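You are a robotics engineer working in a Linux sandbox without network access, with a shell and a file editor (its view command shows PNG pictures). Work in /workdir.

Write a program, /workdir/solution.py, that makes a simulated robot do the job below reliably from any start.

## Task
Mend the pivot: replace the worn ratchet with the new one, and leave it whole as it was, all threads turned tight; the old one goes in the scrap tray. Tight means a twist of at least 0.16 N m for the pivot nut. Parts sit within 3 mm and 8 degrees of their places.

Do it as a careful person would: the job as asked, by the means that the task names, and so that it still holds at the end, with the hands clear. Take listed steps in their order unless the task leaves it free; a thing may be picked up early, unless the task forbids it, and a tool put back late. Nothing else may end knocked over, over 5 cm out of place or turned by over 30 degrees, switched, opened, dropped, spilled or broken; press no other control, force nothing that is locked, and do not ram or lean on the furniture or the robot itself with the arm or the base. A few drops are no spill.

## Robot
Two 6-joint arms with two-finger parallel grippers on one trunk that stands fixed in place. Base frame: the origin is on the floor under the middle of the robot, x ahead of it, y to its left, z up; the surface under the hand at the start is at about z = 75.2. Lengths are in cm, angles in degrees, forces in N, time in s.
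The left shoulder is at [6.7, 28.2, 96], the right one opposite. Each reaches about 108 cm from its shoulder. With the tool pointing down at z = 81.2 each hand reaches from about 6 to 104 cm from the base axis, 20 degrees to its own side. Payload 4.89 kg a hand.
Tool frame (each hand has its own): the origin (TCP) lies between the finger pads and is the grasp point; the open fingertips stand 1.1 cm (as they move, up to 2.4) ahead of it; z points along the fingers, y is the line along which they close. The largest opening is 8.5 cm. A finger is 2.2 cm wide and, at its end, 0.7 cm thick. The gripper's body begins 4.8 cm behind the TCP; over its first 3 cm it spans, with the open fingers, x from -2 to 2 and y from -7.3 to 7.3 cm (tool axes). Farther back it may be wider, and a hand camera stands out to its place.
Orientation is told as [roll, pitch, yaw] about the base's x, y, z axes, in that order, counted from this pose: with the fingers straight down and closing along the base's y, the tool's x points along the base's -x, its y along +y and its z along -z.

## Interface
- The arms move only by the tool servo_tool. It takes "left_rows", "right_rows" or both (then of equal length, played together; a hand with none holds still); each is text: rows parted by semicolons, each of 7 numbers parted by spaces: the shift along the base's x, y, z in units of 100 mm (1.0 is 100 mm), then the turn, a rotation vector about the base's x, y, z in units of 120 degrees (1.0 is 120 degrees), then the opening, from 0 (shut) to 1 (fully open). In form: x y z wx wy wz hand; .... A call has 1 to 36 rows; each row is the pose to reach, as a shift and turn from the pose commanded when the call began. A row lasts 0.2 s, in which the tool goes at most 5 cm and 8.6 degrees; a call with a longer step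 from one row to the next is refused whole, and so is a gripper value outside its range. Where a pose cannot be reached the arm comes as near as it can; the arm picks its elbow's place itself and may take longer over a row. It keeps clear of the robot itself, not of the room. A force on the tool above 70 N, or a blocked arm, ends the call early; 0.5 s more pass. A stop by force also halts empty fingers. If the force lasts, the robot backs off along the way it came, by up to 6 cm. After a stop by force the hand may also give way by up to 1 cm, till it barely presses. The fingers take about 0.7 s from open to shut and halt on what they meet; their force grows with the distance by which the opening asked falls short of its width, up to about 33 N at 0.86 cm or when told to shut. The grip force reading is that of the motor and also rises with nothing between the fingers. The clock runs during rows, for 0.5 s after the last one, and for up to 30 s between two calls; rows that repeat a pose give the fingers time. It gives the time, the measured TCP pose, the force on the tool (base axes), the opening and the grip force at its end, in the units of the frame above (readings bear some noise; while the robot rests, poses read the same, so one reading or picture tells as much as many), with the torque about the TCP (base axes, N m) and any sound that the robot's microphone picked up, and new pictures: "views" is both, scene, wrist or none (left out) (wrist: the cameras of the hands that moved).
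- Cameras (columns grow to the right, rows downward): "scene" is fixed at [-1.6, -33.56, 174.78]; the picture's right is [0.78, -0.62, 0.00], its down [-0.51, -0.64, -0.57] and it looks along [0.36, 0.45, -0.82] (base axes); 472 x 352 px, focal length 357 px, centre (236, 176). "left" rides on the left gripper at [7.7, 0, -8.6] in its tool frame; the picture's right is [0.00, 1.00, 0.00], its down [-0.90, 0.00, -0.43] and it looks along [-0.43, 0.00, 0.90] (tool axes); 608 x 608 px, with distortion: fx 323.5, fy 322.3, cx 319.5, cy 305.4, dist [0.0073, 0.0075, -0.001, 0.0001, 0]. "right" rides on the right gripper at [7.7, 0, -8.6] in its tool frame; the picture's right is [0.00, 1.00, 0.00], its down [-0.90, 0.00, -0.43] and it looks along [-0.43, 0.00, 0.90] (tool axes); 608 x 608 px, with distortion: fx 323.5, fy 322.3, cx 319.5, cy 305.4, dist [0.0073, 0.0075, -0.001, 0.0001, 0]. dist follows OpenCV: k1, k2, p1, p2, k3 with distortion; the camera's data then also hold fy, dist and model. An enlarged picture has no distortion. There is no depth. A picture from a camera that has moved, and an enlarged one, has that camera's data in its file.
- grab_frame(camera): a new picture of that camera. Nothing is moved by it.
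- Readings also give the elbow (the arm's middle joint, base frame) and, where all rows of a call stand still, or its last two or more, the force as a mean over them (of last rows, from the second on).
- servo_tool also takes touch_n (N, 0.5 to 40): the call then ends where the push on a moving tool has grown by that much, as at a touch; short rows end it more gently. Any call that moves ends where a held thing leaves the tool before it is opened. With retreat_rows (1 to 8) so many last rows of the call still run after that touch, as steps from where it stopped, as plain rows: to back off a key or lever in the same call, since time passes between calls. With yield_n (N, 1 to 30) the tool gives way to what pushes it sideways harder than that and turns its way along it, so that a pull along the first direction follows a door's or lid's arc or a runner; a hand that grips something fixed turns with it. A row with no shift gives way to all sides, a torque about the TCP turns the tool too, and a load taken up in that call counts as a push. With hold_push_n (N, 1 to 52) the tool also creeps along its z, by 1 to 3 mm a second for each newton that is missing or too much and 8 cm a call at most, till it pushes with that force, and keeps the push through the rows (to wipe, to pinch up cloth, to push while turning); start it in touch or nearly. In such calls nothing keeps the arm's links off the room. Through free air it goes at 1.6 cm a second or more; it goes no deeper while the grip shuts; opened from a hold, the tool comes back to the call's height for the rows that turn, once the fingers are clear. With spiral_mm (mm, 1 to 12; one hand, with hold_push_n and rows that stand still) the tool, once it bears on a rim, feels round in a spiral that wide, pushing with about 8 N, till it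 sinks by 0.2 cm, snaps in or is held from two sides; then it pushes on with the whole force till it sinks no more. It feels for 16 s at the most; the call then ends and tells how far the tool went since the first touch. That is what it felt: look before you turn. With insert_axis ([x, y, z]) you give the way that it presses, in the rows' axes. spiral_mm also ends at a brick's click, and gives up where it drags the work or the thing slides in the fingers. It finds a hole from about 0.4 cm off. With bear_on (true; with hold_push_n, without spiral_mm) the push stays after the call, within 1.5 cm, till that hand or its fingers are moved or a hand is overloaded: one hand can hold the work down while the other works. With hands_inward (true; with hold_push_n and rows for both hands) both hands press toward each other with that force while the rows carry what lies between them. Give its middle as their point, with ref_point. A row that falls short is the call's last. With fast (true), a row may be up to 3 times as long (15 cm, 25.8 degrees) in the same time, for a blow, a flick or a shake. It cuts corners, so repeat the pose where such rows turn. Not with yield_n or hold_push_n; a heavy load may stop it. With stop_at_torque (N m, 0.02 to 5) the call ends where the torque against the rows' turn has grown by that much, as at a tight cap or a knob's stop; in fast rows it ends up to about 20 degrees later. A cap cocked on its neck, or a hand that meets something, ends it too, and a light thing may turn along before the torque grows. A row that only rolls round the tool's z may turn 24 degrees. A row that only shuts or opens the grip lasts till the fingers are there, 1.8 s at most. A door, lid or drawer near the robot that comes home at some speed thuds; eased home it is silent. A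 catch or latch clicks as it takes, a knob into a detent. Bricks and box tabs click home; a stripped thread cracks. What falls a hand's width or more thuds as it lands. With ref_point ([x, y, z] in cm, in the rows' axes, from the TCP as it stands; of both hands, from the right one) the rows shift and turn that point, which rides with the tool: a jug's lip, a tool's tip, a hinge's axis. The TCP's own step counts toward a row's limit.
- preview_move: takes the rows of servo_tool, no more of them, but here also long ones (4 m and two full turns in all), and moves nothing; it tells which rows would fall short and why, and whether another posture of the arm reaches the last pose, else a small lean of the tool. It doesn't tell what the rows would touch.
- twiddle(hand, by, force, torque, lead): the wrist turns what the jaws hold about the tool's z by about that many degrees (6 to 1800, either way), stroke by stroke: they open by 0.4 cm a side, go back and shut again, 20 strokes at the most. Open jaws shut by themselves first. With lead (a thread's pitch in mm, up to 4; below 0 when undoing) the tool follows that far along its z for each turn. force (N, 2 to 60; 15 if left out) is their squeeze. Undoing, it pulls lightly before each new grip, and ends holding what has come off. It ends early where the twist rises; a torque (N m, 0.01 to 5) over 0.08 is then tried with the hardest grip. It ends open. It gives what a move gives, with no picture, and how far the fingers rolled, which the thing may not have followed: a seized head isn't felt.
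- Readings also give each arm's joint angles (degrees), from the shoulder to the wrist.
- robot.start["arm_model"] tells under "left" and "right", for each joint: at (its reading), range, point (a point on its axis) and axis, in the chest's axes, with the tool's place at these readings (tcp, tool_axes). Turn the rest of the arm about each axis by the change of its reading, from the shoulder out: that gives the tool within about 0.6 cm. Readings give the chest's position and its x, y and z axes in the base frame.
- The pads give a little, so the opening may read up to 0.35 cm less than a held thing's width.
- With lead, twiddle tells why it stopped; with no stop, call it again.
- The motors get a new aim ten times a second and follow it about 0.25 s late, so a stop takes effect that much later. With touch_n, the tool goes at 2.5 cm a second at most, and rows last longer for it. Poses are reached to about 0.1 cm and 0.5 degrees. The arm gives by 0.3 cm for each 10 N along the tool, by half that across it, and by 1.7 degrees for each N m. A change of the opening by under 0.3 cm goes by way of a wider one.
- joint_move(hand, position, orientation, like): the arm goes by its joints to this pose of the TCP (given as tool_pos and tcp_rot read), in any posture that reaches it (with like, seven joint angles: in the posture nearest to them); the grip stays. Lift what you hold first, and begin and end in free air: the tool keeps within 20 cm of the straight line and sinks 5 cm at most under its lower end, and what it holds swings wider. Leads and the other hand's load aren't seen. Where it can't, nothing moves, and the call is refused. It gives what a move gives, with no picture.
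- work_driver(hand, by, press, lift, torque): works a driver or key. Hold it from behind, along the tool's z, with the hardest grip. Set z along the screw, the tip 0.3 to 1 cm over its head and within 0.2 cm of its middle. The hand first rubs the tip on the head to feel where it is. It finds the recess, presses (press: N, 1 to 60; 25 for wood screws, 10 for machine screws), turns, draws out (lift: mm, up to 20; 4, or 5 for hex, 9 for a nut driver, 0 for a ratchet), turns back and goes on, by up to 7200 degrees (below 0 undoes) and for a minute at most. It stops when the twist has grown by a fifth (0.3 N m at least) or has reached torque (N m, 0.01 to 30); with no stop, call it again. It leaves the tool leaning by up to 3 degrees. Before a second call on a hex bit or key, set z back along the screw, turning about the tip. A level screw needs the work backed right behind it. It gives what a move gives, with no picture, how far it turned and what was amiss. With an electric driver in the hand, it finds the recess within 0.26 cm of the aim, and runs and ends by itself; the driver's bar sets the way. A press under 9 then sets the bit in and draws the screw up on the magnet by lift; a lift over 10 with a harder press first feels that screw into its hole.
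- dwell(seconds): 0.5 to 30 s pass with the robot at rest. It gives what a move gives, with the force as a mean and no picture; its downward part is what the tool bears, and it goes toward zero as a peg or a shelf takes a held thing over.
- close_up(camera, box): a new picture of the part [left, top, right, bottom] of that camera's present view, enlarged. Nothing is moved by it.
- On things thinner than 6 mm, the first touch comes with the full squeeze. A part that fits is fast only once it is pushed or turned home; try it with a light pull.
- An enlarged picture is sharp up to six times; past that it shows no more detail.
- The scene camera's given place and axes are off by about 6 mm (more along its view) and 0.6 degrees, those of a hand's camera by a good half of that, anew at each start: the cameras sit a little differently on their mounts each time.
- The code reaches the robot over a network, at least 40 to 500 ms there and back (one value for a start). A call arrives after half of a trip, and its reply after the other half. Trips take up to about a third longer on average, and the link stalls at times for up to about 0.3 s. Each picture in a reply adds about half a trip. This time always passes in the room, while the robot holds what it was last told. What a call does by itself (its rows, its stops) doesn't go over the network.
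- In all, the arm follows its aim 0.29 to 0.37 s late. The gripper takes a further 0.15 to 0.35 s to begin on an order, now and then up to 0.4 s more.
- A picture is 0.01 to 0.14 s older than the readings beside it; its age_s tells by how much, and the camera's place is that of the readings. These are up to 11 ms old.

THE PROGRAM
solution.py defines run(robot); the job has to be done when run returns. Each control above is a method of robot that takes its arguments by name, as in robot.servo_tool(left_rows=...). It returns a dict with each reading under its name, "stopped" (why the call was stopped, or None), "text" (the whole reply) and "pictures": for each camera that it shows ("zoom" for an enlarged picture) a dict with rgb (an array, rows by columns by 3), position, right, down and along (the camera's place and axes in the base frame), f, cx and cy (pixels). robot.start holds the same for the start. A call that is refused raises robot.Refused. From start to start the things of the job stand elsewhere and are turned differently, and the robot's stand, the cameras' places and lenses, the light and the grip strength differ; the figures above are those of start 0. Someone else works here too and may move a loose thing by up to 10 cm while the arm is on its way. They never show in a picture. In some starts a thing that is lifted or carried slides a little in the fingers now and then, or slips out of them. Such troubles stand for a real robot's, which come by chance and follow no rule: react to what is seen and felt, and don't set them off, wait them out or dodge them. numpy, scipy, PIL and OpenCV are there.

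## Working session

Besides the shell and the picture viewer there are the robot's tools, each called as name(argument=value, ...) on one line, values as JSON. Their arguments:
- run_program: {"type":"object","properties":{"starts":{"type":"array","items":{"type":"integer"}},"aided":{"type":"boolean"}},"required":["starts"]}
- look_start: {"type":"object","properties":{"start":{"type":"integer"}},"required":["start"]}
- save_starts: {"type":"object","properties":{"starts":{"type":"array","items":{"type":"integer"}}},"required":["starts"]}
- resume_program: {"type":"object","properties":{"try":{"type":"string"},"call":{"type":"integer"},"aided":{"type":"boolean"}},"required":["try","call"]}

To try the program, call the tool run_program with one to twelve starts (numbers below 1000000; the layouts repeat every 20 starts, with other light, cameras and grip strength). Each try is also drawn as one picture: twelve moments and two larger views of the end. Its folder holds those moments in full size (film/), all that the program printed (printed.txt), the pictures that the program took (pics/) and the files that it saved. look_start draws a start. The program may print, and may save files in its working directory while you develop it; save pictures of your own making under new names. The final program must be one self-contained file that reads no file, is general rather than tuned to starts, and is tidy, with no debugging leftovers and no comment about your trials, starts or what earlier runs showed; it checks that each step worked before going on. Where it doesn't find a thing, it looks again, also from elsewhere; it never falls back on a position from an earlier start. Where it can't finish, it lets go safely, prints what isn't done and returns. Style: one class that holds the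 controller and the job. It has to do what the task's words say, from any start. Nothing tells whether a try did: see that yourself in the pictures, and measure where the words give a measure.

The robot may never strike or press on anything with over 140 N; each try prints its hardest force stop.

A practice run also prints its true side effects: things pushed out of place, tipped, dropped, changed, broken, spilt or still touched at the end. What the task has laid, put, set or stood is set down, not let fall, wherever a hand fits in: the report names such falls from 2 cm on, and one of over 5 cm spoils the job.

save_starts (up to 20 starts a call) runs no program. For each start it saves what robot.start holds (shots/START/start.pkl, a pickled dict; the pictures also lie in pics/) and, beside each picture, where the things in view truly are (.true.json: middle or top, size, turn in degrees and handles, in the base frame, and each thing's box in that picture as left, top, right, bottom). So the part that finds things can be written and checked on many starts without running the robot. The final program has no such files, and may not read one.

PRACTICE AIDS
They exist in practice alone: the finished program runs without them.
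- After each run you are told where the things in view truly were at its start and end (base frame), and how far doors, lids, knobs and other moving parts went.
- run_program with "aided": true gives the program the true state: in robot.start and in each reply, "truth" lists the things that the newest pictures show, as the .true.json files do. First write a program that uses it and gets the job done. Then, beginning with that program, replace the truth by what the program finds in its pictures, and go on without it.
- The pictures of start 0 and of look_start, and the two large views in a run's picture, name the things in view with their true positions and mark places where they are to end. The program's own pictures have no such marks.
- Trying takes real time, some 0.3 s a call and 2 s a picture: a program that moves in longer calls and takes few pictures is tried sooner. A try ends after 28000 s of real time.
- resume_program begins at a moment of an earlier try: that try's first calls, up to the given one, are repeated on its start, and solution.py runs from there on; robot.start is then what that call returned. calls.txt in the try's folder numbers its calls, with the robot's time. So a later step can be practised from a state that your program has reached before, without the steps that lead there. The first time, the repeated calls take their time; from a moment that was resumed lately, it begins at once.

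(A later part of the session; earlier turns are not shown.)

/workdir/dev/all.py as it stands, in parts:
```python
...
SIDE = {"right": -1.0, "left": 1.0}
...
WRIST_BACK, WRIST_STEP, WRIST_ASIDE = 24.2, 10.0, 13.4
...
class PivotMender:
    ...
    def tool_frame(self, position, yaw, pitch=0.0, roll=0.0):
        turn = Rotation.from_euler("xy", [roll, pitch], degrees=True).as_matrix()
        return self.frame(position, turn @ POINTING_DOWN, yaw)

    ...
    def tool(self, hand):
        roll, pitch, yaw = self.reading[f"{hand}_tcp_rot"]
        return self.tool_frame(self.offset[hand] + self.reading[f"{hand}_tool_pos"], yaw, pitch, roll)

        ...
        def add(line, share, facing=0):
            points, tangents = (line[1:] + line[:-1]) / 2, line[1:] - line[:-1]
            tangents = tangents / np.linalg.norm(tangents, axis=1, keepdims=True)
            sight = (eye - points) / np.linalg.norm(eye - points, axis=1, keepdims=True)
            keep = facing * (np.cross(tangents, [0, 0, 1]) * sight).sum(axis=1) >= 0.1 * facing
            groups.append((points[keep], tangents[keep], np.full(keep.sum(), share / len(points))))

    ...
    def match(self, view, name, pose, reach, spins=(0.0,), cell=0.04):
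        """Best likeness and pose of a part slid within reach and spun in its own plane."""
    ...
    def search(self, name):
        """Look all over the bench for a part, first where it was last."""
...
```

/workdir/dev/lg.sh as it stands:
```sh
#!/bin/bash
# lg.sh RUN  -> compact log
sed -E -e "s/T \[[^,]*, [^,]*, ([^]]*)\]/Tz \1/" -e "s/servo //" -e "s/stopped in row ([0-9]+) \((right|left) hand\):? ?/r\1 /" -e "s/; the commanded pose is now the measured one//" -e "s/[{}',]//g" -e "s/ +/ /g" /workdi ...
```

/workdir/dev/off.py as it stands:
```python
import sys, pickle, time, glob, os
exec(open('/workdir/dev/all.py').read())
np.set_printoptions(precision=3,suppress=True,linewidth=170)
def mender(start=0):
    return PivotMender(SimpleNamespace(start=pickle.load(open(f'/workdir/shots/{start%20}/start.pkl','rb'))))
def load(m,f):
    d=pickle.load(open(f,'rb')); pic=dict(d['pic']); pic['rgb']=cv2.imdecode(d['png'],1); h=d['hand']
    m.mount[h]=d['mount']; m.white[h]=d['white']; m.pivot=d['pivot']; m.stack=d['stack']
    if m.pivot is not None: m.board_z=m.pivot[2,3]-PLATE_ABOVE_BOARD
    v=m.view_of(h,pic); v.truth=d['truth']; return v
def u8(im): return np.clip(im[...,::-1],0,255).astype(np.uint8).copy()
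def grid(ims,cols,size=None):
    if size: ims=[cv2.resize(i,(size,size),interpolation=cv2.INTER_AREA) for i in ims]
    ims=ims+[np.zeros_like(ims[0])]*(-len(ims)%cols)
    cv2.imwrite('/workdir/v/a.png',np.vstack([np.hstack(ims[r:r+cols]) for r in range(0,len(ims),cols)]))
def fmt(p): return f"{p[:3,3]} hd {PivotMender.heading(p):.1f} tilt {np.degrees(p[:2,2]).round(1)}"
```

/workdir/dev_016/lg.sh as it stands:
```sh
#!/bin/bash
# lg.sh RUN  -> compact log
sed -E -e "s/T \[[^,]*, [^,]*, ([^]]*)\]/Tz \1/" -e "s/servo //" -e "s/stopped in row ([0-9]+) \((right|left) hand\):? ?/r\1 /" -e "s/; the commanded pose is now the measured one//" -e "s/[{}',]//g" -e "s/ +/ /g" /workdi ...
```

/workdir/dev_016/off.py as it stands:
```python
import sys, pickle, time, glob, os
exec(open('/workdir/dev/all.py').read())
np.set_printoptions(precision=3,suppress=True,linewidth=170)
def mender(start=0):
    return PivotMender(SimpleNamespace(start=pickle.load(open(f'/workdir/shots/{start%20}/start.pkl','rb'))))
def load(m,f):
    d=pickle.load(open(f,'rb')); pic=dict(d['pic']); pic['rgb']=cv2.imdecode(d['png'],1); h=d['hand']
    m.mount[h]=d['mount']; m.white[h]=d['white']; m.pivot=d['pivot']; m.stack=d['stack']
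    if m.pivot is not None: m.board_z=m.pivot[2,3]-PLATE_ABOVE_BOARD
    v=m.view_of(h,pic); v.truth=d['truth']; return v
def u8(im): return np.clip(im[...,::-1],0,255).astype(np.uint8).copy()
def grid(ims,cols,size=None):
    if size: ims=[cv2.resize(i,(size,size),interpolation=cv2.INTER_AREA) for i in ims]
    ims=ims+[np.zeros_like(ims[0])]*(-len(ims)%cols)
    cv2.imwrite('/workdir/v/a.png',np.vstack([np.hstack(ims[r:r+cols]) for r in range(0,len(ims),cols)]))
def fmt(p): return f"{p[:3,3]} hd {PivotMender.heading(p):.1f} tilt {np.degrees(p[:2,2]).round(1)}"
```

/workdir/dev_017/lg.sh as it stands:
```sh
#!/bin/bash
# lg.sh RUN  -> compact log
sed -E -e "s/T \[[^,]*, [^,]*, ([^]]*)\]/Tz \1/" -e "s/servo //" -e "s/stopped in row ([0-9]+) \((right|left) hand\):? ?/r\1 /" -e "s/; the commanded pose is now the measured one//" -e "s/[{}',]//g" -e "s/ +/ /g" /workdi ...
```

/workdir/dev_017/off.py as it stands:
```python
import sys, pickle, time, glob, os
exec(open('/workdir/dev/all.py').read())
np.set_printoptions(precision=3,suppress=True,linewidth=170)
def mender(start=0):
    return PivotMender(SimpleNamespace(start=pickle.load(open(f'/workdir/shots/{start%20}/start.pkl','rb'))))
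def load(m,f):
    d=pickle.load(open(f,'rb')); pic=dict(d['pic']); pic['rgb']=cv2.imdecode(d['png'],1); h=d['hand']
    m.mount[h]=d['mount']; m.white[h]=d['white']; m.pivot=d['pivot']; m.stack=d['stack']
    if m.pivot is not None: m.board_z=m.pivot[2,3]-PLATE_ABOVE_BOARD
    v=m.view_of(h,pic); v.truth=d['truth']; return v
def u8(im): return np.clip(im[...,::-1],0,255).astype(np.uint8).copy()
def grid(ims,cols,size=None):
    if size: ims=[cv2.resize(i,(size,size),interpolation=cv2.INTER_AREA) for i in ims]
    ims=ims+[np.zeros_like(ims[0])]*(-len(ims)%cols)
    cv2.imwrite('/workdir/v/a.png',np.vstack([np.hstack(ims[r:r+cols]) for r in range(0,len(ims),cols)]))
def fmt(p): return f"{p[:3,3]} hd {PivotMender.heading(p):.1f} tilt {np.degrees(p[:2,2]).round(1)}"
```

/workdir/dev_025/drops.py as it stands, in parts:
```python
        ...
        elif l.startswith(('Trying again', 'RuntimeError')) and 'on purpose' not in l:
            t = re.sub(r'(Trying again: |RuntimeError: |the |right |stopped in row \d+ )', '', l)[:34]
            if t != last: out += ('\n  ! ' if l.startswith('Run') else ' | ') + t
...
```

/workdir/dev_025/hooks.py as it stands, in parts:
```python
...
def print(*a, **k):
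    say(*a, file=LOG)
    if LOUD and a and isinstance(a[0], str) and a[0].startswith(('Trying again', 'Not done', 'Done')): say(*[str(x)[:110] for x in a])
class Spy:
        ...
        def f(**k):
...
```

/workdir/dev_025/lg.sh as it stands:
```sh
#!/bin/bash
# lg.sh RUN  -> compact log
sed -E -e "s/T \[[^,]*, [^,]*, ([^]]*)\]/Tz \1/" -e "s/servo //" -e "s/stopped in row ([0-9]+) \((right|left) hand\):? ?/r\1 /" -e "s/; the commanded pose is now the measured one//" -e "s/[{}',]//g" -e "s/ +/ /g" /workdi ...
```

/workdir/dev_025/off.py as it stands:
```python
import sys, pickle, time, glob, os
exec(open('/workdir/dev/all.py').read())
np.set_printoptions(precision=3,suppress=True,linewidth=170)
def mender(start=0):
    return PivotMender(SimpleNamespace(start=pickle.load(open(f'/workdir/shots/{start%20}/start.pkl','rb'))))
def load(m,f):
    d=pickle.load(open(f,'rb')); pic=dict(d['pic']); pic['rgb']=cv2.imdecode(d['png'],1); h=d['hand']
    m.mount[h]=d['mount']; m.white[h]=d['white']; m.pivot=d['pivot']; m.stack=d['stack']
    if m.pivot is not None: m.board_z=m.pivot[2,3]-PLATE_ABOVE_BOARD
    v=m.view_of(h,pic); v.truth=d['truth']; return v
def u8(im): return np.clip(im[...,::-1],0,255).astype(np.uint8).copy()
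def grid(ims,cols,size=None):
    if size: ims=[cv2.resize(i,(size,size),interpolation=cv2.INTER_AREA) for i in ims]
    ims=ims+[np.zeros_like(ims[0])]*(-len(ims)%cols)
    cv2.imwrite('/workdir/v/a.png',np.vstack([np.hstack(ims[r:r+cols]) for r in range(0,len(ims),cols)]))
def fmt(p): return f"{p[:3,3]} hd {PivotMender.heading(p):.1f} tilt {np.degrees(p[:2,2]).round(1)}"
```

```bash
cd /workdir; for d in runs/019_start* runs/027_start*; do echo "$(basename $d): $(grep -hE '^(Trying|RuntimeError)' $d/log.txt | sed -E 's/Trying again: //; s/; the commanded.*//; s/\(right hand\)//; s/the //g' | uniq -c | sed -E 's/ +/ /g' | cut -c1-70 | tr '\n' '|' | cut -c1-420)"; done; echo; python3 dev/drops.py 025 | cut -c1-260
```

```text
019_start0:  1 right hand does not reach its goal.| 4 something lies where visor carrier should go.| 1 RuntimeError: something lies where visor carrier should go|
019_start1:  1 stopped in row 5 : held thing left tool|
019_start2:  1 stopped in row 8 : held thing left tool| 5 a finger met something beside visor carrier.| 1 RuntimeError: a finger met something beside visor carrier|
019_start3:  1 visor carrier does not show on stud.| 2 stud does not show.| 1 visor carrier does not show on stud.| 1 visor carrier is nowhere to be seen.| 1 RuntimeError: visor carrier is nowhere to be seen|
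019_start4:  1 visor carrier does not show between fingers.| 4 something lies where visor carrier should go.| 1 RuntimeError: something lies where visor carrier should go|
019_start5:  1 pivot cover is not where it was.|
019_start6:  1 visor carrier does not show between fingers.| 1 visor carrier is not where it was.|
019_start7:  1 damper ring is not where it was.| 1 visor carrier does not show between fingers.|
019_start8:  1 visor carrier is not where it was.| 1 visor carrier does not go on stud.| 1 stopped in row 1 : held thing left tool|
019_start9: 
027_start20:  1 visor carrier does not show level between fingers.|
027_start23:  1 pivot nut sticks.| 1 pivot nut is not where it was.| 3 a finger met something beside pivot nut.| 1 RuntimeError: a finger met something beside pivot nut|
027_start24: 

025_start0
  #112 visor carrier from [  7. -44. -17.] -> ([5.9, -37.6, 0.7], 'tilt', 0) 
  #165 new ratchet from [-5. -6.  5.] -> ([-13.3, -9.7, 1.1], 'tilt', 180)  | robot refused: row 1 steps farther+++
  #201 new ratchet from [ -4. -32. -17.] -> ([-15.4, -18.4, 1.9], 'tilt', 155)  | fingers did not close on new ratch+ | new ratchet is nowhere to be seen.
  ! new ratchet is nowhere to be seen
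025_start1
 | (hand): held thing left tool; comm
  #145 worn ratchet from [-10.   9.   3.] -> ([-10.2, 12.1, 2.6], 'tilt', 123)  | worn ratchet is nowhere to be seen++++++++
025_start2
  #109 visor carrier from [ -5. -45. -17.] -> ([-4.0, -37.2, 0.7], 'tilt', 0) 
  #139 worn ratchet from [-3.  3.  7.] -> ([-6.8, 17.7, 1.1], 'tilt', 0) 
  #244 visor carrier from [ -2. -17.   1.] -> ([-2.2, -21.0, 1.1], 'tilt', 0)  | pivot cover is not where it was.
025_start3
  #131 damper ring from [ -6. -55. -17.] -> ([-7.2, -50.3, 0.3], 'tilt', 180) 
  #168 new ratchet from [-1. -1.  7.] -> ([-25.1, -16.1, 1.2], 'tilt', 97)  | new ratchet is nowhere to be seen.+++++++
  ! new ratchet is nowhere to be seen
025_start4
  #81 pivot nut from [  7. -23. -16.] -> ([6.2, -21.5, 1.3], 'tilt', 0) 
  #126 damper ring from [  2. -19. -11.] -> ([2.2, -18.9, 1.6], 'tilt', 24) 
  #163 new ratchet from [-2. -2.  7.] -> ([-0.6, -22.0, 1.1], 'tilt', 0)  | a finger met something beside damp | fingers did not close on damper ri | a finger met something beside damp+ | (hand): arm was blocked (forearm o+++ | (hand): arm was blocked; command
  ! (hand): arm was blocked (forearm o
025_start5
  #100 pivot cover from [ -1. -24. -17.] -> ([-0.5, -23.4, 3.0], 'tilt', 66)  | pivot cover is nowhere to be seen.+++++++
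  ! pivot cover is nowhere to be seen
025_start6
  #110 visor carrier from [ -4. -32. -17.] -> ([-2.9, -30.3, 0.7], 'tilt', 180) 
  #237 pivot cover from [  5. -42. -17.] -> ([5.3, -47.0, 0.3], 'tilt', 0)  | hand met something on its way down
  #283 pivot nut from [  5. -15.  -2.] -> ([4.0, -17.0, 2.0], 'tilt', 90)  | a finger met something beside pivo++ | hand met something on its way down | a finger met something beside pivo+ | hand does not reach its goal. | pivot nut is not where it was.
  ! hand does not reach its goal
025_start7
  #113 visor carrier from [ -6. -53. -17.] -> ([-4.6, -48.4, 1.3], 'tilt', 90)  | visor carrier is nowhere to be see++++++++
025_start8
  #81 pivot nut from [  6. -20.  -9.] -> ([16.4, -13.7, 0.9], 'tilt', 160) 
  #111 visor carrier from [ -5. -44. -17.] -> ([-4.9, -39.2, 2.8], 'tilt', 50)  | visor carrier is nowhere to be see++++++++
025_start9
  #80 pivot nut from [  6. -18.  -6.] -> ([5.1, -15.8, 1.3], 'tilt', 0) 
  #125 damper ring from [  1. -14.   1.] -> ([6.1, -13.3, 1.1], 'tilt', 180)  | (hand): arm was blocked (forearm o
  #228 visor carrier from [-0. -4.  8.] -> ([3.8, -21.5, 1.5], 'tilt', 157)  | a finger met something beside viso | pivot cover is not where it was.
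  #333 pivot cover from [ 12. -43. -17.] -> ([13.8, -49.2, 0.3], 'tilt', 0) 
  #388 pivot nut from [  1. -43. -17.] -> ([1.4, -46.5, 0.8], 'tilt', 12)  | hand met something on its way down
  #432 pivot nut from [  1. -39. -17.] -> ([-16.8, -73.4, 1.2], 'tilt', 90)  | hand met something on its way down | a finger met something beside pivo+++ | hand met something on its way down
  ! pivot nut is not where it was
025_start10
  #189 damper ring from [-0. -7.  6.] -> ([0.1, -19.4, 1.1], 'tilt', 0) 
025_start11
  #114 visor carrier from [  3. -16.   3.] -> ([8.6, -20.4, 1.1], 'tilt', 180)  | hand does not reach its goal.
  #190 damper ring from [0. 0. 7.] -> ([0.3, -1.8, 29.2], 'tilt', 8)  | damper ring is nowhere to be seen.+++++++
  ! damper ring is nowhere to be seen
```

```bash
cd /workdir; dev/lg.sh 025_start0 200 | grep -B9 -A2 -m1 "refused"; echo ------; dev/lg.sh 025_start4 260 | grep -B7 -A7 -m1 "STOP.*blocked"; echo -----; dev/lg.sh 025_start9 260 | grep -B5 -A3 -m1 "STOP.*blocked"; echo ----; dev/lg.sh 025_start6 200 | grep -B6 -A1 -m1 "not reach"; echo ---; dev/lg.sh 025_start11 200 | grep -B6 -A1 -m1 "not reach"
```

```text
 see v[176 178] new ratchet: match 0.94 support 0.93 [29.541 -5.333 75.853] hd -1.6 tilt [0.2 0.1] (truth [29.7 -5.2 76.1] 146.0 180)
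#179 t=421 r [28.17 -5.67 79.72] [-0.3 -36.0 15.4] F [-0.4 0.1 -0.2] Tz 0.01 o 5.08 g 0.0 touch_n: 8.0 
#180 t=423 r [29.06 -5.34 78.34] [-0.3 -36.1 15.4] F [0.4 0.0 -0.5] Tz -0.01 o 5.08 g 0.1 touch_n: 4.0 
#181 t=425 r [29.06 -5.35 78.35] [-0.1 -36.0 15.3] F [-0.2 -0.1 0.8] Tz -0.03 o 3.93 g 33.0 
#182 t=428 r [28.01 -5.65 79.79] [-0.2 -36.0 15.3] F [0.5 0.5 -0.5] Tz 0.01 o 3.93 g 32.7 touch_n: 8.0 
 parking new ratchet [ 16.427 -54.64 -27.249] 90.0
#183 t=430 r [21.79 -7.37 88.81] [-0.1 -36.0 15.3] F [-0.3 -0.1 -0.4] Tz 0.0 o 3.93 g 33.2 
#184 t=432 r [24.93 -10.9 86.4] [0.0 -36.1 21.5] F [-0.3 0.1 -0.3] Tz 0.0 o 3.93 g 32.6 
#185 t=433 r [24.93 -10.88 86.41] [0.0 -36.1 21.5] F [-0.1 -0.8 -1.3] Tz 0.01 o 3.93 g 32.9 touch_n: 8.0 
Trying again: the robot refused: row 1 steps farther than a row can; nothing moved.
#187 t=434 r [24.93 -10.88 86.41] [0.0 -36.1 21.5] F [-0.5 0.1 -0.4] Tz 0.0 o 3.93 g 32.4 
#188 t=437 r [24.86 -11.07 111.86] [0.0 -36.1 21.5] F [0.0 -0.5 0.1] Tz -0.02 o 3.93 g 33.0 
------
#260 t=656 r [54.16 -50.19 86.33] [0.3 -37.0 89.8] F [-0.5 -0.3 -0.6] Tz 0.06 o 2.46 g 38.9 the right forearm leant on something up to 36 N: 
#261 t=658 r [54.28 -50.28 82.55] [-0.4 -37.0 90.2] F [-0.6 1.6 1.1] Tz 0.03 o 2.46 g 38.4 touch_n: 8.0 the right forearm leant on something up to 39 N: hardest press of base trunk or arm so far: 34 N
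#262 t=660 r [54.34 -50.31 79.63] [-0.3 -37.0 90.1] F [-0.7 -0.5 -0.3] Tz -0.02 o 2.46 g 39.3 touch_n: 3.0 the right forearm leant on something up to 43 N: hardest press of base trunk or arm so far: 37 N
#263 t=664 r [54.3 -50.31 77.83] [-0.3 -37.0 90.1] F [0.8 0.3 0.6] Tz 0.01 o 2.46 g 38.6 touch_n: 3.0 STOP r15 touch the right forearm leant on something up to 19 N: hardest press of base trunk or arm so far: 37 N
#264 t=666 r [54.3 -50.31 77.83] [-0.3 -37.0 90.1] F [0.0 -0.5 0.1] Tz -0.01 o 3.5 g 0.0 hardest press of base trunk or arm so far: 37 N
#265 t=668 r [54.29 -50.28 81.78] [-0.3 -37.0 90.1] F [0.2 0.2 -0.1] Tz -0.02 o 3.5 g 0.0 the right forearm leant on something up to 9 N: hardest press of base trunk or arm so far: 37 N
 see v[266] damper ring: match 1.09 support 0.98 [ 54.31 -49.27 74.992] hd 59.8 tilt [0.1 0.2] (truth [54.3 -49.3 75.3] -14.0 0)
#267 t=670 r [54.07 -50.21 82.03] [0.0 -37.2 90.1] F [0.1 0.5 -0.5] Tz 0.0 o 4.52 g 0.0 STOP r3 the arm was blocked (forearm on something outside) the right forearm leant on something up to 63 N: hardest press of base trunk or arm so far: 55 N
Trying again: r3 the arm was blocked (forearm on something outside).
#268 t=671 r [53.77 -50.06 82.24] [0.6 -37.5 90.1] F [-0.6 0.8 0.2] Tz 0.01 o 4.52 g 0.0 STOP r3 the arm was blocked (forearm on something outside) the right forearm leant on something up to 60 N: hardest press of base trunk or arm so far: 55 N
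Trying again: r3 the arm was blocked (forearm on something outside).
#269 t=672 r [53.6 -50.0 82.38] [0.8 -37.7 90.1] F [-0.3 0.8 -1.0] Tz -0.02 o 4.52 g 0.1 STOP r3 the arm was blocked (forearm on something outside) the right forearm leant on something up to 57 N: hardest press of base trunk or arm so far: 55 N
Trying again: r3 the arm was blocked (forearm on something outside).
#270 t=674 r [53.43 -48.68 82.62] [1.4 -38.3 89.9] F [0.2 0.4 0.1] Tz 0.03 o 4.52 g 0.1 STOP r3 the arm was blocked (forearm on something outside) the right forearm leant on something up to 62 N: hardest press of base trunk or arm so far: 55 N
Trying again: r3 the arm was blocked (forearm on something outside).
-----
#186 t=454 r [50.88 -53.09 79.6] [0.0 -36.0 89.8] F [0.4 0.2 -0.7] Tz 0.0 o 2.47 g 41.2 touch_n: 3.0 
#187 t=458 r [50.91 -53.16 77.57] [0.0 -36.0 89.7] F [-0.4 0.3 0.1] Tz -0.04 o 2.47 g 40.3 touch_n: 3.0 STOP r16 touch 
#188 t=459 r [50.91 -53.16 77.57] [0.0 -36.0 89.8] F [-1.0 -0.1 0.3] Tz -0.02 o 3.52 g 0.1 
#189 t=461 r [50.86 -53.13 81.56] [0.0 -35.9 89.7] F [-0.4 -0.5 -0.2] Tz 0.04 o 3.52 g 0.0 
 see v[190] damper ring: match 1.12 support 0.97 [ 50.902 -52.663 75.01 ] hd 0.5 tilt [0.1 0.1] (truth [50.9 -52.6 75.3] -27.0 180)
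#191 t=465 r [50.71 -56.27 87.95] [0.4 -36.3 89.6] F [0.7 -0.1 0.7] Tz 0.01 o 4.61 g 0.1 STOP r6 the arm was blocked (forearm on something outside) the right forearm leant on something up to 66 N: hardest press of base trunk or arm so far: 60 N
Trying again: r6 the arm was blocked (forearm on something outside).
#192 t=466 r [50.71 -56.83 88.8] [0.4 -36.3 89.6] F [0.1 0.3 -0.5] Tz 0.0 o 4.61 g 0.0 hardest press of base trunk or arm so far: 60 N
#193 t=468 r [50.65 -56.79 111.86] [0.4 -36.2 89.6] F [0.3 -0.5 0.3] Tz -0.03 o 4.61 g 0.1 hardest press of base trunk or arm so far: 60 N
----
#375 t=877 r [48.17 -5.73 112.16] [0.0 -0.1 90.2] F [0.9 0.3 -0.3] Tz 0.02 o 8.5 g 0.0 
#376 t=878 r [48.04 -5.9 112.15] [-0.1 -0.2 90.1] F [-0.2 0.6 0.3] Tz -0.01 o 8.5 g 0.1 
 see v[377] stud and guide pin: match 0.81 support 0.83 [ 47.809 -10.676 103.09 ] hd 89.9 tilt [1.3 1.1] 
#378 t=883 r [27.22 -26.59 112.01] [0.0 -22.1 -30.1] F [-0.5 0.4 0.3] Tz -0.01 o 4.64 g 0.1 
#379 t=894 r [27.26 -26.64 87.29] [-0.2 -22.1 -30.1] F [0.7 -1.0 0.9] Tz -0.01 o 4.64 g 0.0 touch_n: 8.0 
#380 t=895 r [27.27 -26.5 87.2] [-0.1 -22.1 -30.1] F [-0.7 0.2 -0.2] Tz 0.0 o 4.64 g 0.0 touch_n: 8.0 
Trying again: the right hand does not reach its goal.
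#381 t=896 r [26.6 -26.27 88.86] [-0.1 -22.1 -30.1] F [0.1 0.5 0.3] Tz -0.01 o 4.64 g 0.1 
---
#114 t=265 r [51.09 -18.66 102.98] [0.4 0.1 89.7] F [-0.7 0.1 -0.9] Tz -0.03 o 5.77 g 0.0 heard: thud
DROP visor carrier from [ 3. -16. 3.]
Trying again: let go of the visor carrier on purpose.
#115 t=266 r [50.9 -18.97 111.48] [0.3 0.2 89.7] F [-0.1 -0.2 -0.7] Tz 0.0 o 5.77 g 0.0 
#116 t=268 r [47.88 0.49 111.45] [0.0 0.5 89.1] F [-1.9 0.9 0.3] Tz -0.02 o 6.16 g 0.0 
#117 t=270 r [47.89 0.46 111.47] [0.1 0.3 89.1] F [0.7 -0.1 0.0] Tz 0.01 o 6.16 g 0.1 
Trying again: the right hand does not reach its goal.
#118 t=271 r [47.96 0.59 111.56] [0.1 0.3 89.1] F [0.6 0.0 1.0] Tz 0.0 o 6.19 g 0.0 
```

```bash
cd /workdir; grep -l "leant on" runs/*/log.txt; cat > dev/t19.py <<'E'
exec(open('/workdir/dev/off.py').read())
import re
m=mender(0)
def arm(hand,tool):
    places=tool[None,:3,3]; turn=tool[:3,:3]
    wrist = places - WRIST_BACK * turn[:, 2]
    base = np.add(m.robot.start["arm_model"][hand]["point"][0], m.reading["chest position"])
    reach = wrist[:, :2] - base[:2]
    bearing = np.arctan2(reach[:, 1], reach[:, 0]) + SIDE[hand] * np.arcsin(np.minimum(1.0, WRIST_ASIDE / np.linalg.norm(reach, axis=1)))
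    ahead = np.stack([np.cos(bearing), np.sin(bearing), 0 * bearing], axis=1)
    outward = SIDE[hand] * np.cross([0, 0, 1], ahead)
    back = -SIDE[hand] * np.cross(turn[:, 2], outward); back /= np.linalg.norm(back, axis=1, keepdims=True)
    knuckle = wrist + WRIST_STEP * back
    return wrist[0],(knuckle + outward * WRIST_ASIDE)[0]
for d in sorted(glob.glob('/workdir/runs/025_start*')+glob.glob('/workdir/runs/019_start*')):
    P=None; ok=[]; bad=[]
    for l in open(d+'/log.txt'):
        g=re.search(r'pivot \[ *([-\d.]+) +([-\d.]+) +([-\d.]+) *\]',l)
        if g and l.startswith('=='): P=np.array([float(x) for x in g.groups()])
        g=re.match(r'#(\d+) t=\d+ servo r (\[.*?\]) (\[.*?\])',l)
        if g and P is not None:
            p,r=eval(g[2]),eval(g[3]); w,f=arm('right',m.tool_frame(p,r[2],r[1],r[0]))
            (bad if 'leant' in l else ok).append((f[1]-P[1],g[1],p,r,f.round(1),(f-P).round(1)))
    print(d[-11:],P.round(1),'free',min(ok,key=lambda t:t[0])[1:])
    for b in bad[:4]: print('      leant',b[1:])
print(m.robot.start['arm_model']['right'])
E
python3 dev/t19.py; grep -m3 -h "leant" runs/025_start4/log.txt | cut -c150-500
```

```text
runs/025_start4/log.txt
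runs/025_start9/log.txt
/019_start0 [ 42.8   4.3 103.1] free ('239', [57.05, -51.79, 111.83], [0.2, -0.3, 90.1], array([ 42.3, -59.6, 136.1]), array([ -0.5, -63.9,  33. ]))
/019_start1 [ 48.1  -0.6 103.1] free ('84', [61.93, -56.64, 112.04], [-0.1, 0.1, 90.2], array([ 46.8, -63.7, 136.2]), array([ -1.2, -63.1,  33.1]))
/019_start2 [ 47.9 -10.6 103.1] free ('44', [56.07, -64.74, 111.93], [0.1, 0.2, 0.2], array([ 40. , -69. , 136.2]), array([ -7.9, -58.5,  33.1]))
/019_start3 [ 43.1  -0.7 103.1] free ('403', [56.91, -56.28, 112.01], [0.2, 0.0, 90.3], array([ 41.6, -62.8, 136.2]), array([ -1.5, -62.1,  33.2]))
/019_start4 [ 48.    4.5 103.1] free ('212', [64.5, -51.23, 86.38], [0.1, 0.0, 90.1], array([ 50.2, -59.9, 110.6]), array([  2.3, -64.4,   7.5]))
/019_start5 [ 47.9  -0.8 103.1] free ('117', [57.01, -55.97, 86.42], [0.2, -0.1, 90.0], array([ 41.7, -62.6, 110.7]), array([ -6.1, -62. ,   7.6]))
/019_start6 [ 47.9 -10.9 103.1] free ('244', [61.2, -74.52, 88.14], [0.0, -0.1, -57.2], array([ 44.7, -77.6, 112.3]), array([ -3.1, -66.9,   9.2]))
/019_start7 [ 43.2  -0.7 103.1] free ('200', [55.03, -59.51, 79.16], [0.0, -0.1, 91.2], array([ 39.2, -64.9, 103.4]), array([ -3.7, -64.4,   0.3]))
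/019_start8 [ 47.9   4.4 103.1] free ('214', [51.88, -58.46, 111.98], [-0.3, -0.3, 93.4], array([ 35.8, -63.6, 136.2]), array([-11.9, -68. ,  33.1]))
/019_start9 [ 47.9  -0.8 103.1] free ('135', [64.36, -54.68, 111.9], [0.0, -0.1, 90.0], array([ 49.6, -62.6, 136.1]), array([  1.7, -61.9,  33. ]))
/025_start0 [ 43.    4.5 103.1] free ('287', [56.94, -51.71, 111.69], [0.2, -0.1, 90.1], array([ 42.2, -59.5, 135.9]), array([ -0.8, -64. ,  32.8]))
/025_start1 [ 47.9  -0.6 103.1] free ('85', [61.81, -56.53, 111.76], [0.1, -0.1, 90.1], array([ 46.7, -63.7, 136. ]), array([ -1.2, -63.1,  32.9]))
025_start10 [ 47.9   4.4 103.1] free ('215', [45.93, -57.16, 88.84], [-0.2, -12.5, 90.1], array([ 29.4, -65. , 114. ]), array([-18.5, -69.5,  10.9]))
025_start11 [ 47.8  -0.6 103.1] free ('247', [62.03, -56.78, 112.11], [-0.1, 0.0, 89.9], array([ 46.8, -63.9, 136.3]), array([ -1. , -63.2,  33.2]))
/025_start2 [ 48.1 -10.7 103.1] free ('283', [62.22, -66.59, 111.78], [0.3, -0.1, 90.1], array([ 46.4, -71.5, 136. ]), array([ -1.6, -61. ,  32.9]))
/025_start3 [ 43.1  -0.3 103.1] free ('376', [57.22, -56.67, 111.84], [0.4, 0.0, 90.2], array([ 42. , -63.2, 136.1]), array([ -1.2, -62.8,  33. ]))
/025_start4 [ 47.9   4.5 103.1] free ('264', [54.3, -50.31, 77.83], [-0.3, -37.0, 90.1], array([ 38.7, -69.4, 101.5]), array([ -9.2, -73.8,  -1.6]))
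      leant ('260', [54.16, -50.19, 86.33], [0.3, -37.0, 89.8], array([ 38.7, -69.3, 110. ]), array([ -9.2, -73.8,   6.9]))
      leant ('261', [54.28, -50.28, 82.55], [-0.4, -37.0, 90.2], array([ 38.6, -69.3, 106.2]), array([ -9.3, -73.8,   3.1]))
      leant ('262', [54.34, -50.31, 79.63], [-0.3, -37.0, 90.1], array([ 38.7, -69.4, 103.3]), array([ -9.2, -73.8,   0.2]))
      leant ('263', [54.3, -50.31, 77.83], [-0.3, -37.0, 90.1], array([ 38.7, -69.4, 101.5]), array([ -9.2, -73.8,  -1.6]))
/025_start5 [ 47.8  -0.5 103.1] free ('189', [62.01, -56.6, 111.94], [0.3, -0.1, 89.9], array([ 47. , -63.8, 136.2]), array([ -0.8, -63.3,  33.1]))
/025_start6 [ 47.8 -10.6 103.1] free ('249', [61.93, -66.71, 112.09], [0.0, 0.0, 89.9], array([ 45.9, -71.5, 136.3]), array([ -1.8, -60.8,  33.2]))
/025_start7 [ 42.9  -0.5 103.1] free ('375', [56.75, -56.62, 111.93], [0.1, -0.2, 89.9], array([ 41.3, -63.1, 136.2]), array([ -1.6, -62.6,  33.1]))
/025_start8 [ 47.7   4.5 103.1] free ('561', [61.99, -51.79, 111.87], [0.2, -0.3, 90.0], array([ 47.5, -60.2, 136.1]), array([ -0.2, -64.7,  33.1]))
/025_start9 [ 47.9  -0.7 103.1] free ('192', [50.71, -56.83, 88.8], [0.4, -36.3, 89.6], array([ 35. , -73.7, 113.1]), array([-12.9, -73.1,  10. ]))
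      leant ('191', [50.71, -56.27, 87.95], [0.4, -36.3, 89.6], array([ 35. , -73.3, 112.2]), array([-12.9, -72.6,   9.1]))
{'at': [24.68, -9.66, 0.0, 79.63, 69.97, 90.0, 24.68], 'range': [[-170.0, 170.0], [-95.0, 112.0], [0.0, 0.0], [2.0, 164.0], [-66.0, 273.0], [-170.0, 170.0], [-175.0, 175.0]], 'point': [[6.0, -42.0, 0.0], [0.24, -29.46, 0.0], [0.24, -29.46, 0.0], [-0.77, -44.34, 41.9], [32.69, -28.96, 55.32], [27.39, -17.42, 55.32], [36.47, -13.25, 45.32]], 'axis': [[0.0, 0.0, 1.0], [-0.4176, 0.9087, 0.0], [0.0, 0.0, 0.0], [-0.4176, 0.9087, 0.0], [0.4176, -0.9087, 0.0], [-0.9087, -0.4176, 0.0], [0.0, 0.0, -1.0]], 'slides': [False, False, False, False, False, False, False], 'tcp': [36.47, -13.25, 31.12], 'tool_axes': [[-1.0, 0.0, 0.0], [0.0, 1.0, 0.0], [0.0, 0.0, -1.0]]}
something, up to 36 N': ''}
earm leant on something, up to 39 N': '', 'hardest press of base, trunk or arm so far': '34 N'}
 forearm leant on something, up to 43 N': '', 'hardest press of base, trunk or arm so far': '37 N'}
```

```bash
cd /workdir; dev/lg.sh 027_start20 220 | grep -B6 -A3 "does not show level"; n=$(dev/lg.sh 027_start20 220 | grep -B2 "does not show level" | grep -oE "v\[[0-9]+" | cut -c3-); echo $n; python3 - $n <<'E'
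import cv2, numpy as np, sys, glob
fs=[f'runs/027_start20/o{n}.jpg' for n in sys.argv[1:]]+[sorted(glob.glob('runs/025_start4/film/*'))[-1]]
ims=[cv2.imread(f) for f in fs]; ims=[cv2.resize(i,(int(i.shape[1]*560/i.shape[0]),560)) for i in ims]
cv2.imwrite('v/a.png',np.hstack(ims))
E
```

```text
#207 t=471 r [50.87 -49.27 77.59] [0.0 0.1 90.3] F [0.7 -0.6 -0.1] Tz -0.01 o 3.21 g 32.7 
#208 t=473 r [50.84 -49.27 79.35] [0.0 0.1 90.3] F [0.3 -0.6 -0.5] Tz 0.02 o 3.21 g 33.1 touch_n: 8.0 
#209 t=479 r [43.06 4.44 110.84] [1.0 0.9 90.6] F [-0.4 -0.3 0.0] Tz -0.01 o 3.21 g 32.6 
#210 t=480 r [43.03 4.37 110.33] [0.9 0.9 90.6] F [-0.3 0.0 0.2] Tz -0.01 o 3.21 g 32.7 
 see v[211] visor carrier: match 0.51 support 0.50 [ 42.947 4.617 107.659] hd 83.0 tilt [-2.3 1.4] in tool [ 0.279 -0.044 -2.688] hd -7.6 tilt [0.4 3.1] (truth [43.0 5.8 107.9] -89.0 6)
 see v[212] visor carrier: match 0.49 support 0.54 [ 42.933 4.679 107.54 ] hd 90.5 tilt [-0.2 2.8] in tool [ 0.337 -0.007 -2.804] hd -0.1 tilt [1.8 1. ] (truth [43.0 5.8 107.9] -89.0 6)
Trying again: the visor carrier does not show level between the fingers.
#213 t=482 r [43.03 4.38 111.87] [0.9 0.9 90.6] F [0.6 -0.1 -0.5] Tz 0.01 o 3.21 g 33.2 
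 parking visor carrier [ 1.447 -59.003 -27.25 ] 90.0
#214 t=488 r [44.34 -54.7 90.39] [0.2 -0.1 90.2] F [-0.1 -0.2 0.1] Tz 0.01 o 3.21 g 32.9 
211 212
```

View /workdir/v/a.png

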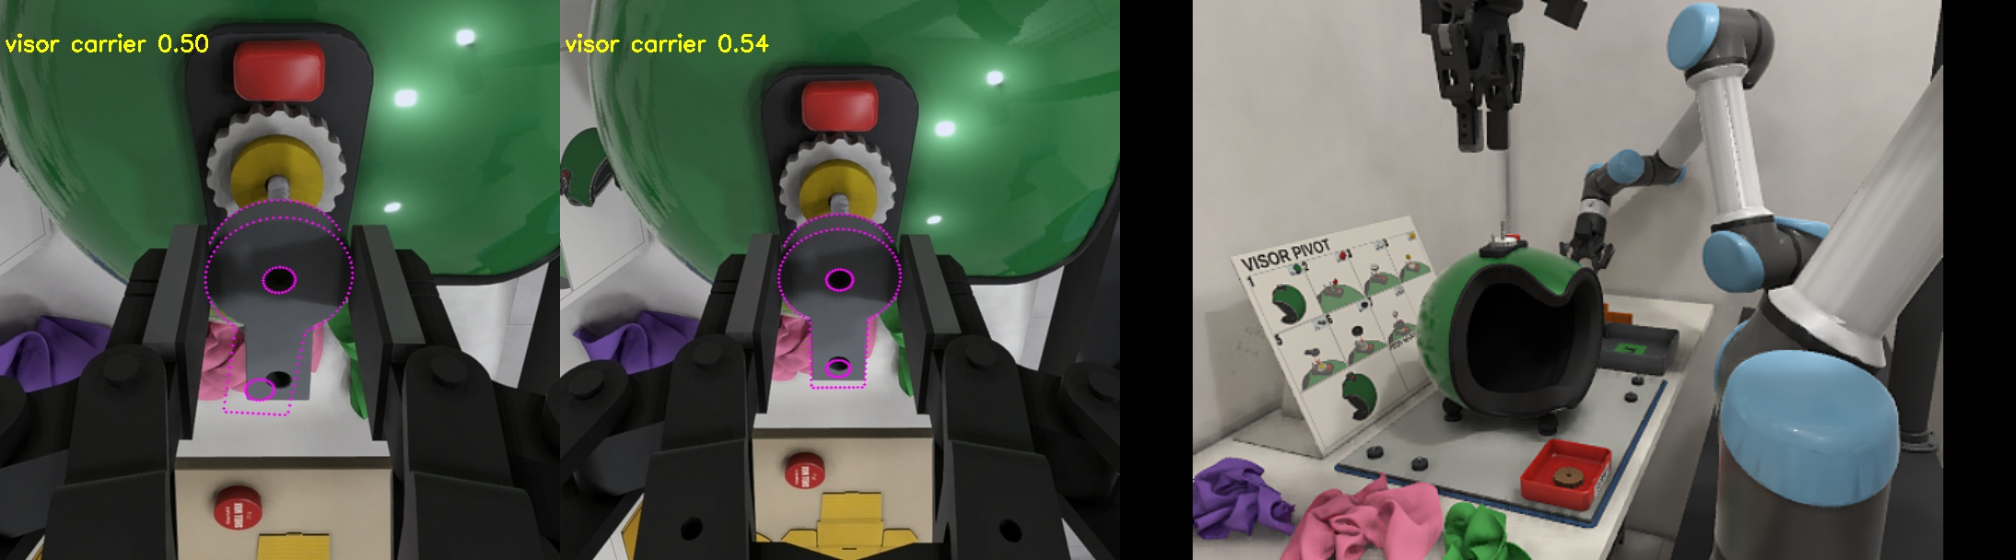

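```bash
cd /workdir; python3 - <<'E'
import pickle,glob
for f in sorted(glob.glob('runs/027_start23/v*.pkl'))[-25:]:
    t=pickle.load(open(f,'rb'))['truth']
    for k in ('pivot leaflet','divider','cloth caddy','cradle board','divider stand'):
        if k in t: globals().setdefault('D',{})[k]={a:b for a,b in t[k].items() if a not in('box',)}
for k,v in D.items(): print(v)
E
grep -l preview dev/*.py runs/*/solution.py | head; grep -h -i -m3 "preview\|fall short" runs/00*/printed.txt runs/00*/log.txt 2>/dev/null | cut -c1-400 | head
```

```text
{'name': 'pivot leaflet', 'centre': [69.5, -1.0, 89.0], 'size': [42.0, 16.5, 27.9], 'yaw': -90.0, 'tilt': 0, 'foot_top_z': [75.0, 102.9]}
{'name': 'cradle board', 'centre': [40.0, -1.0, 77.6], 'size': [44.0, 36.0, 4.7], 'yaw': -90.0, 'tilt': 0, 'foot_top_z': [75.2, 79.9]}
{'name': 'divider', 'centre': [41.5, -44.7, 78.8], 'size': [16.1, 0.6, 6.8], 'yaw': 0.0, 'tilt': 0, 'foot_top_z': [75.4, 82.2]}
{'name': 'cloth caddy', 'centre': [47.0, -33.2, 77.0], 'size': [17.0, 49.0, 4.0], 'yaw': -90.0, 'tilt': 0, 'foot_top_z': [75.0, 79.0]}
{'name': 'divider stand', 'centre': [41.5, -44.7, 76.0], 'size': [3.4, 7.0, 2.0], 'yaw': -90.0, 'tilt': 0, 'foot_top_z': [75.0, 77.0]}
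```

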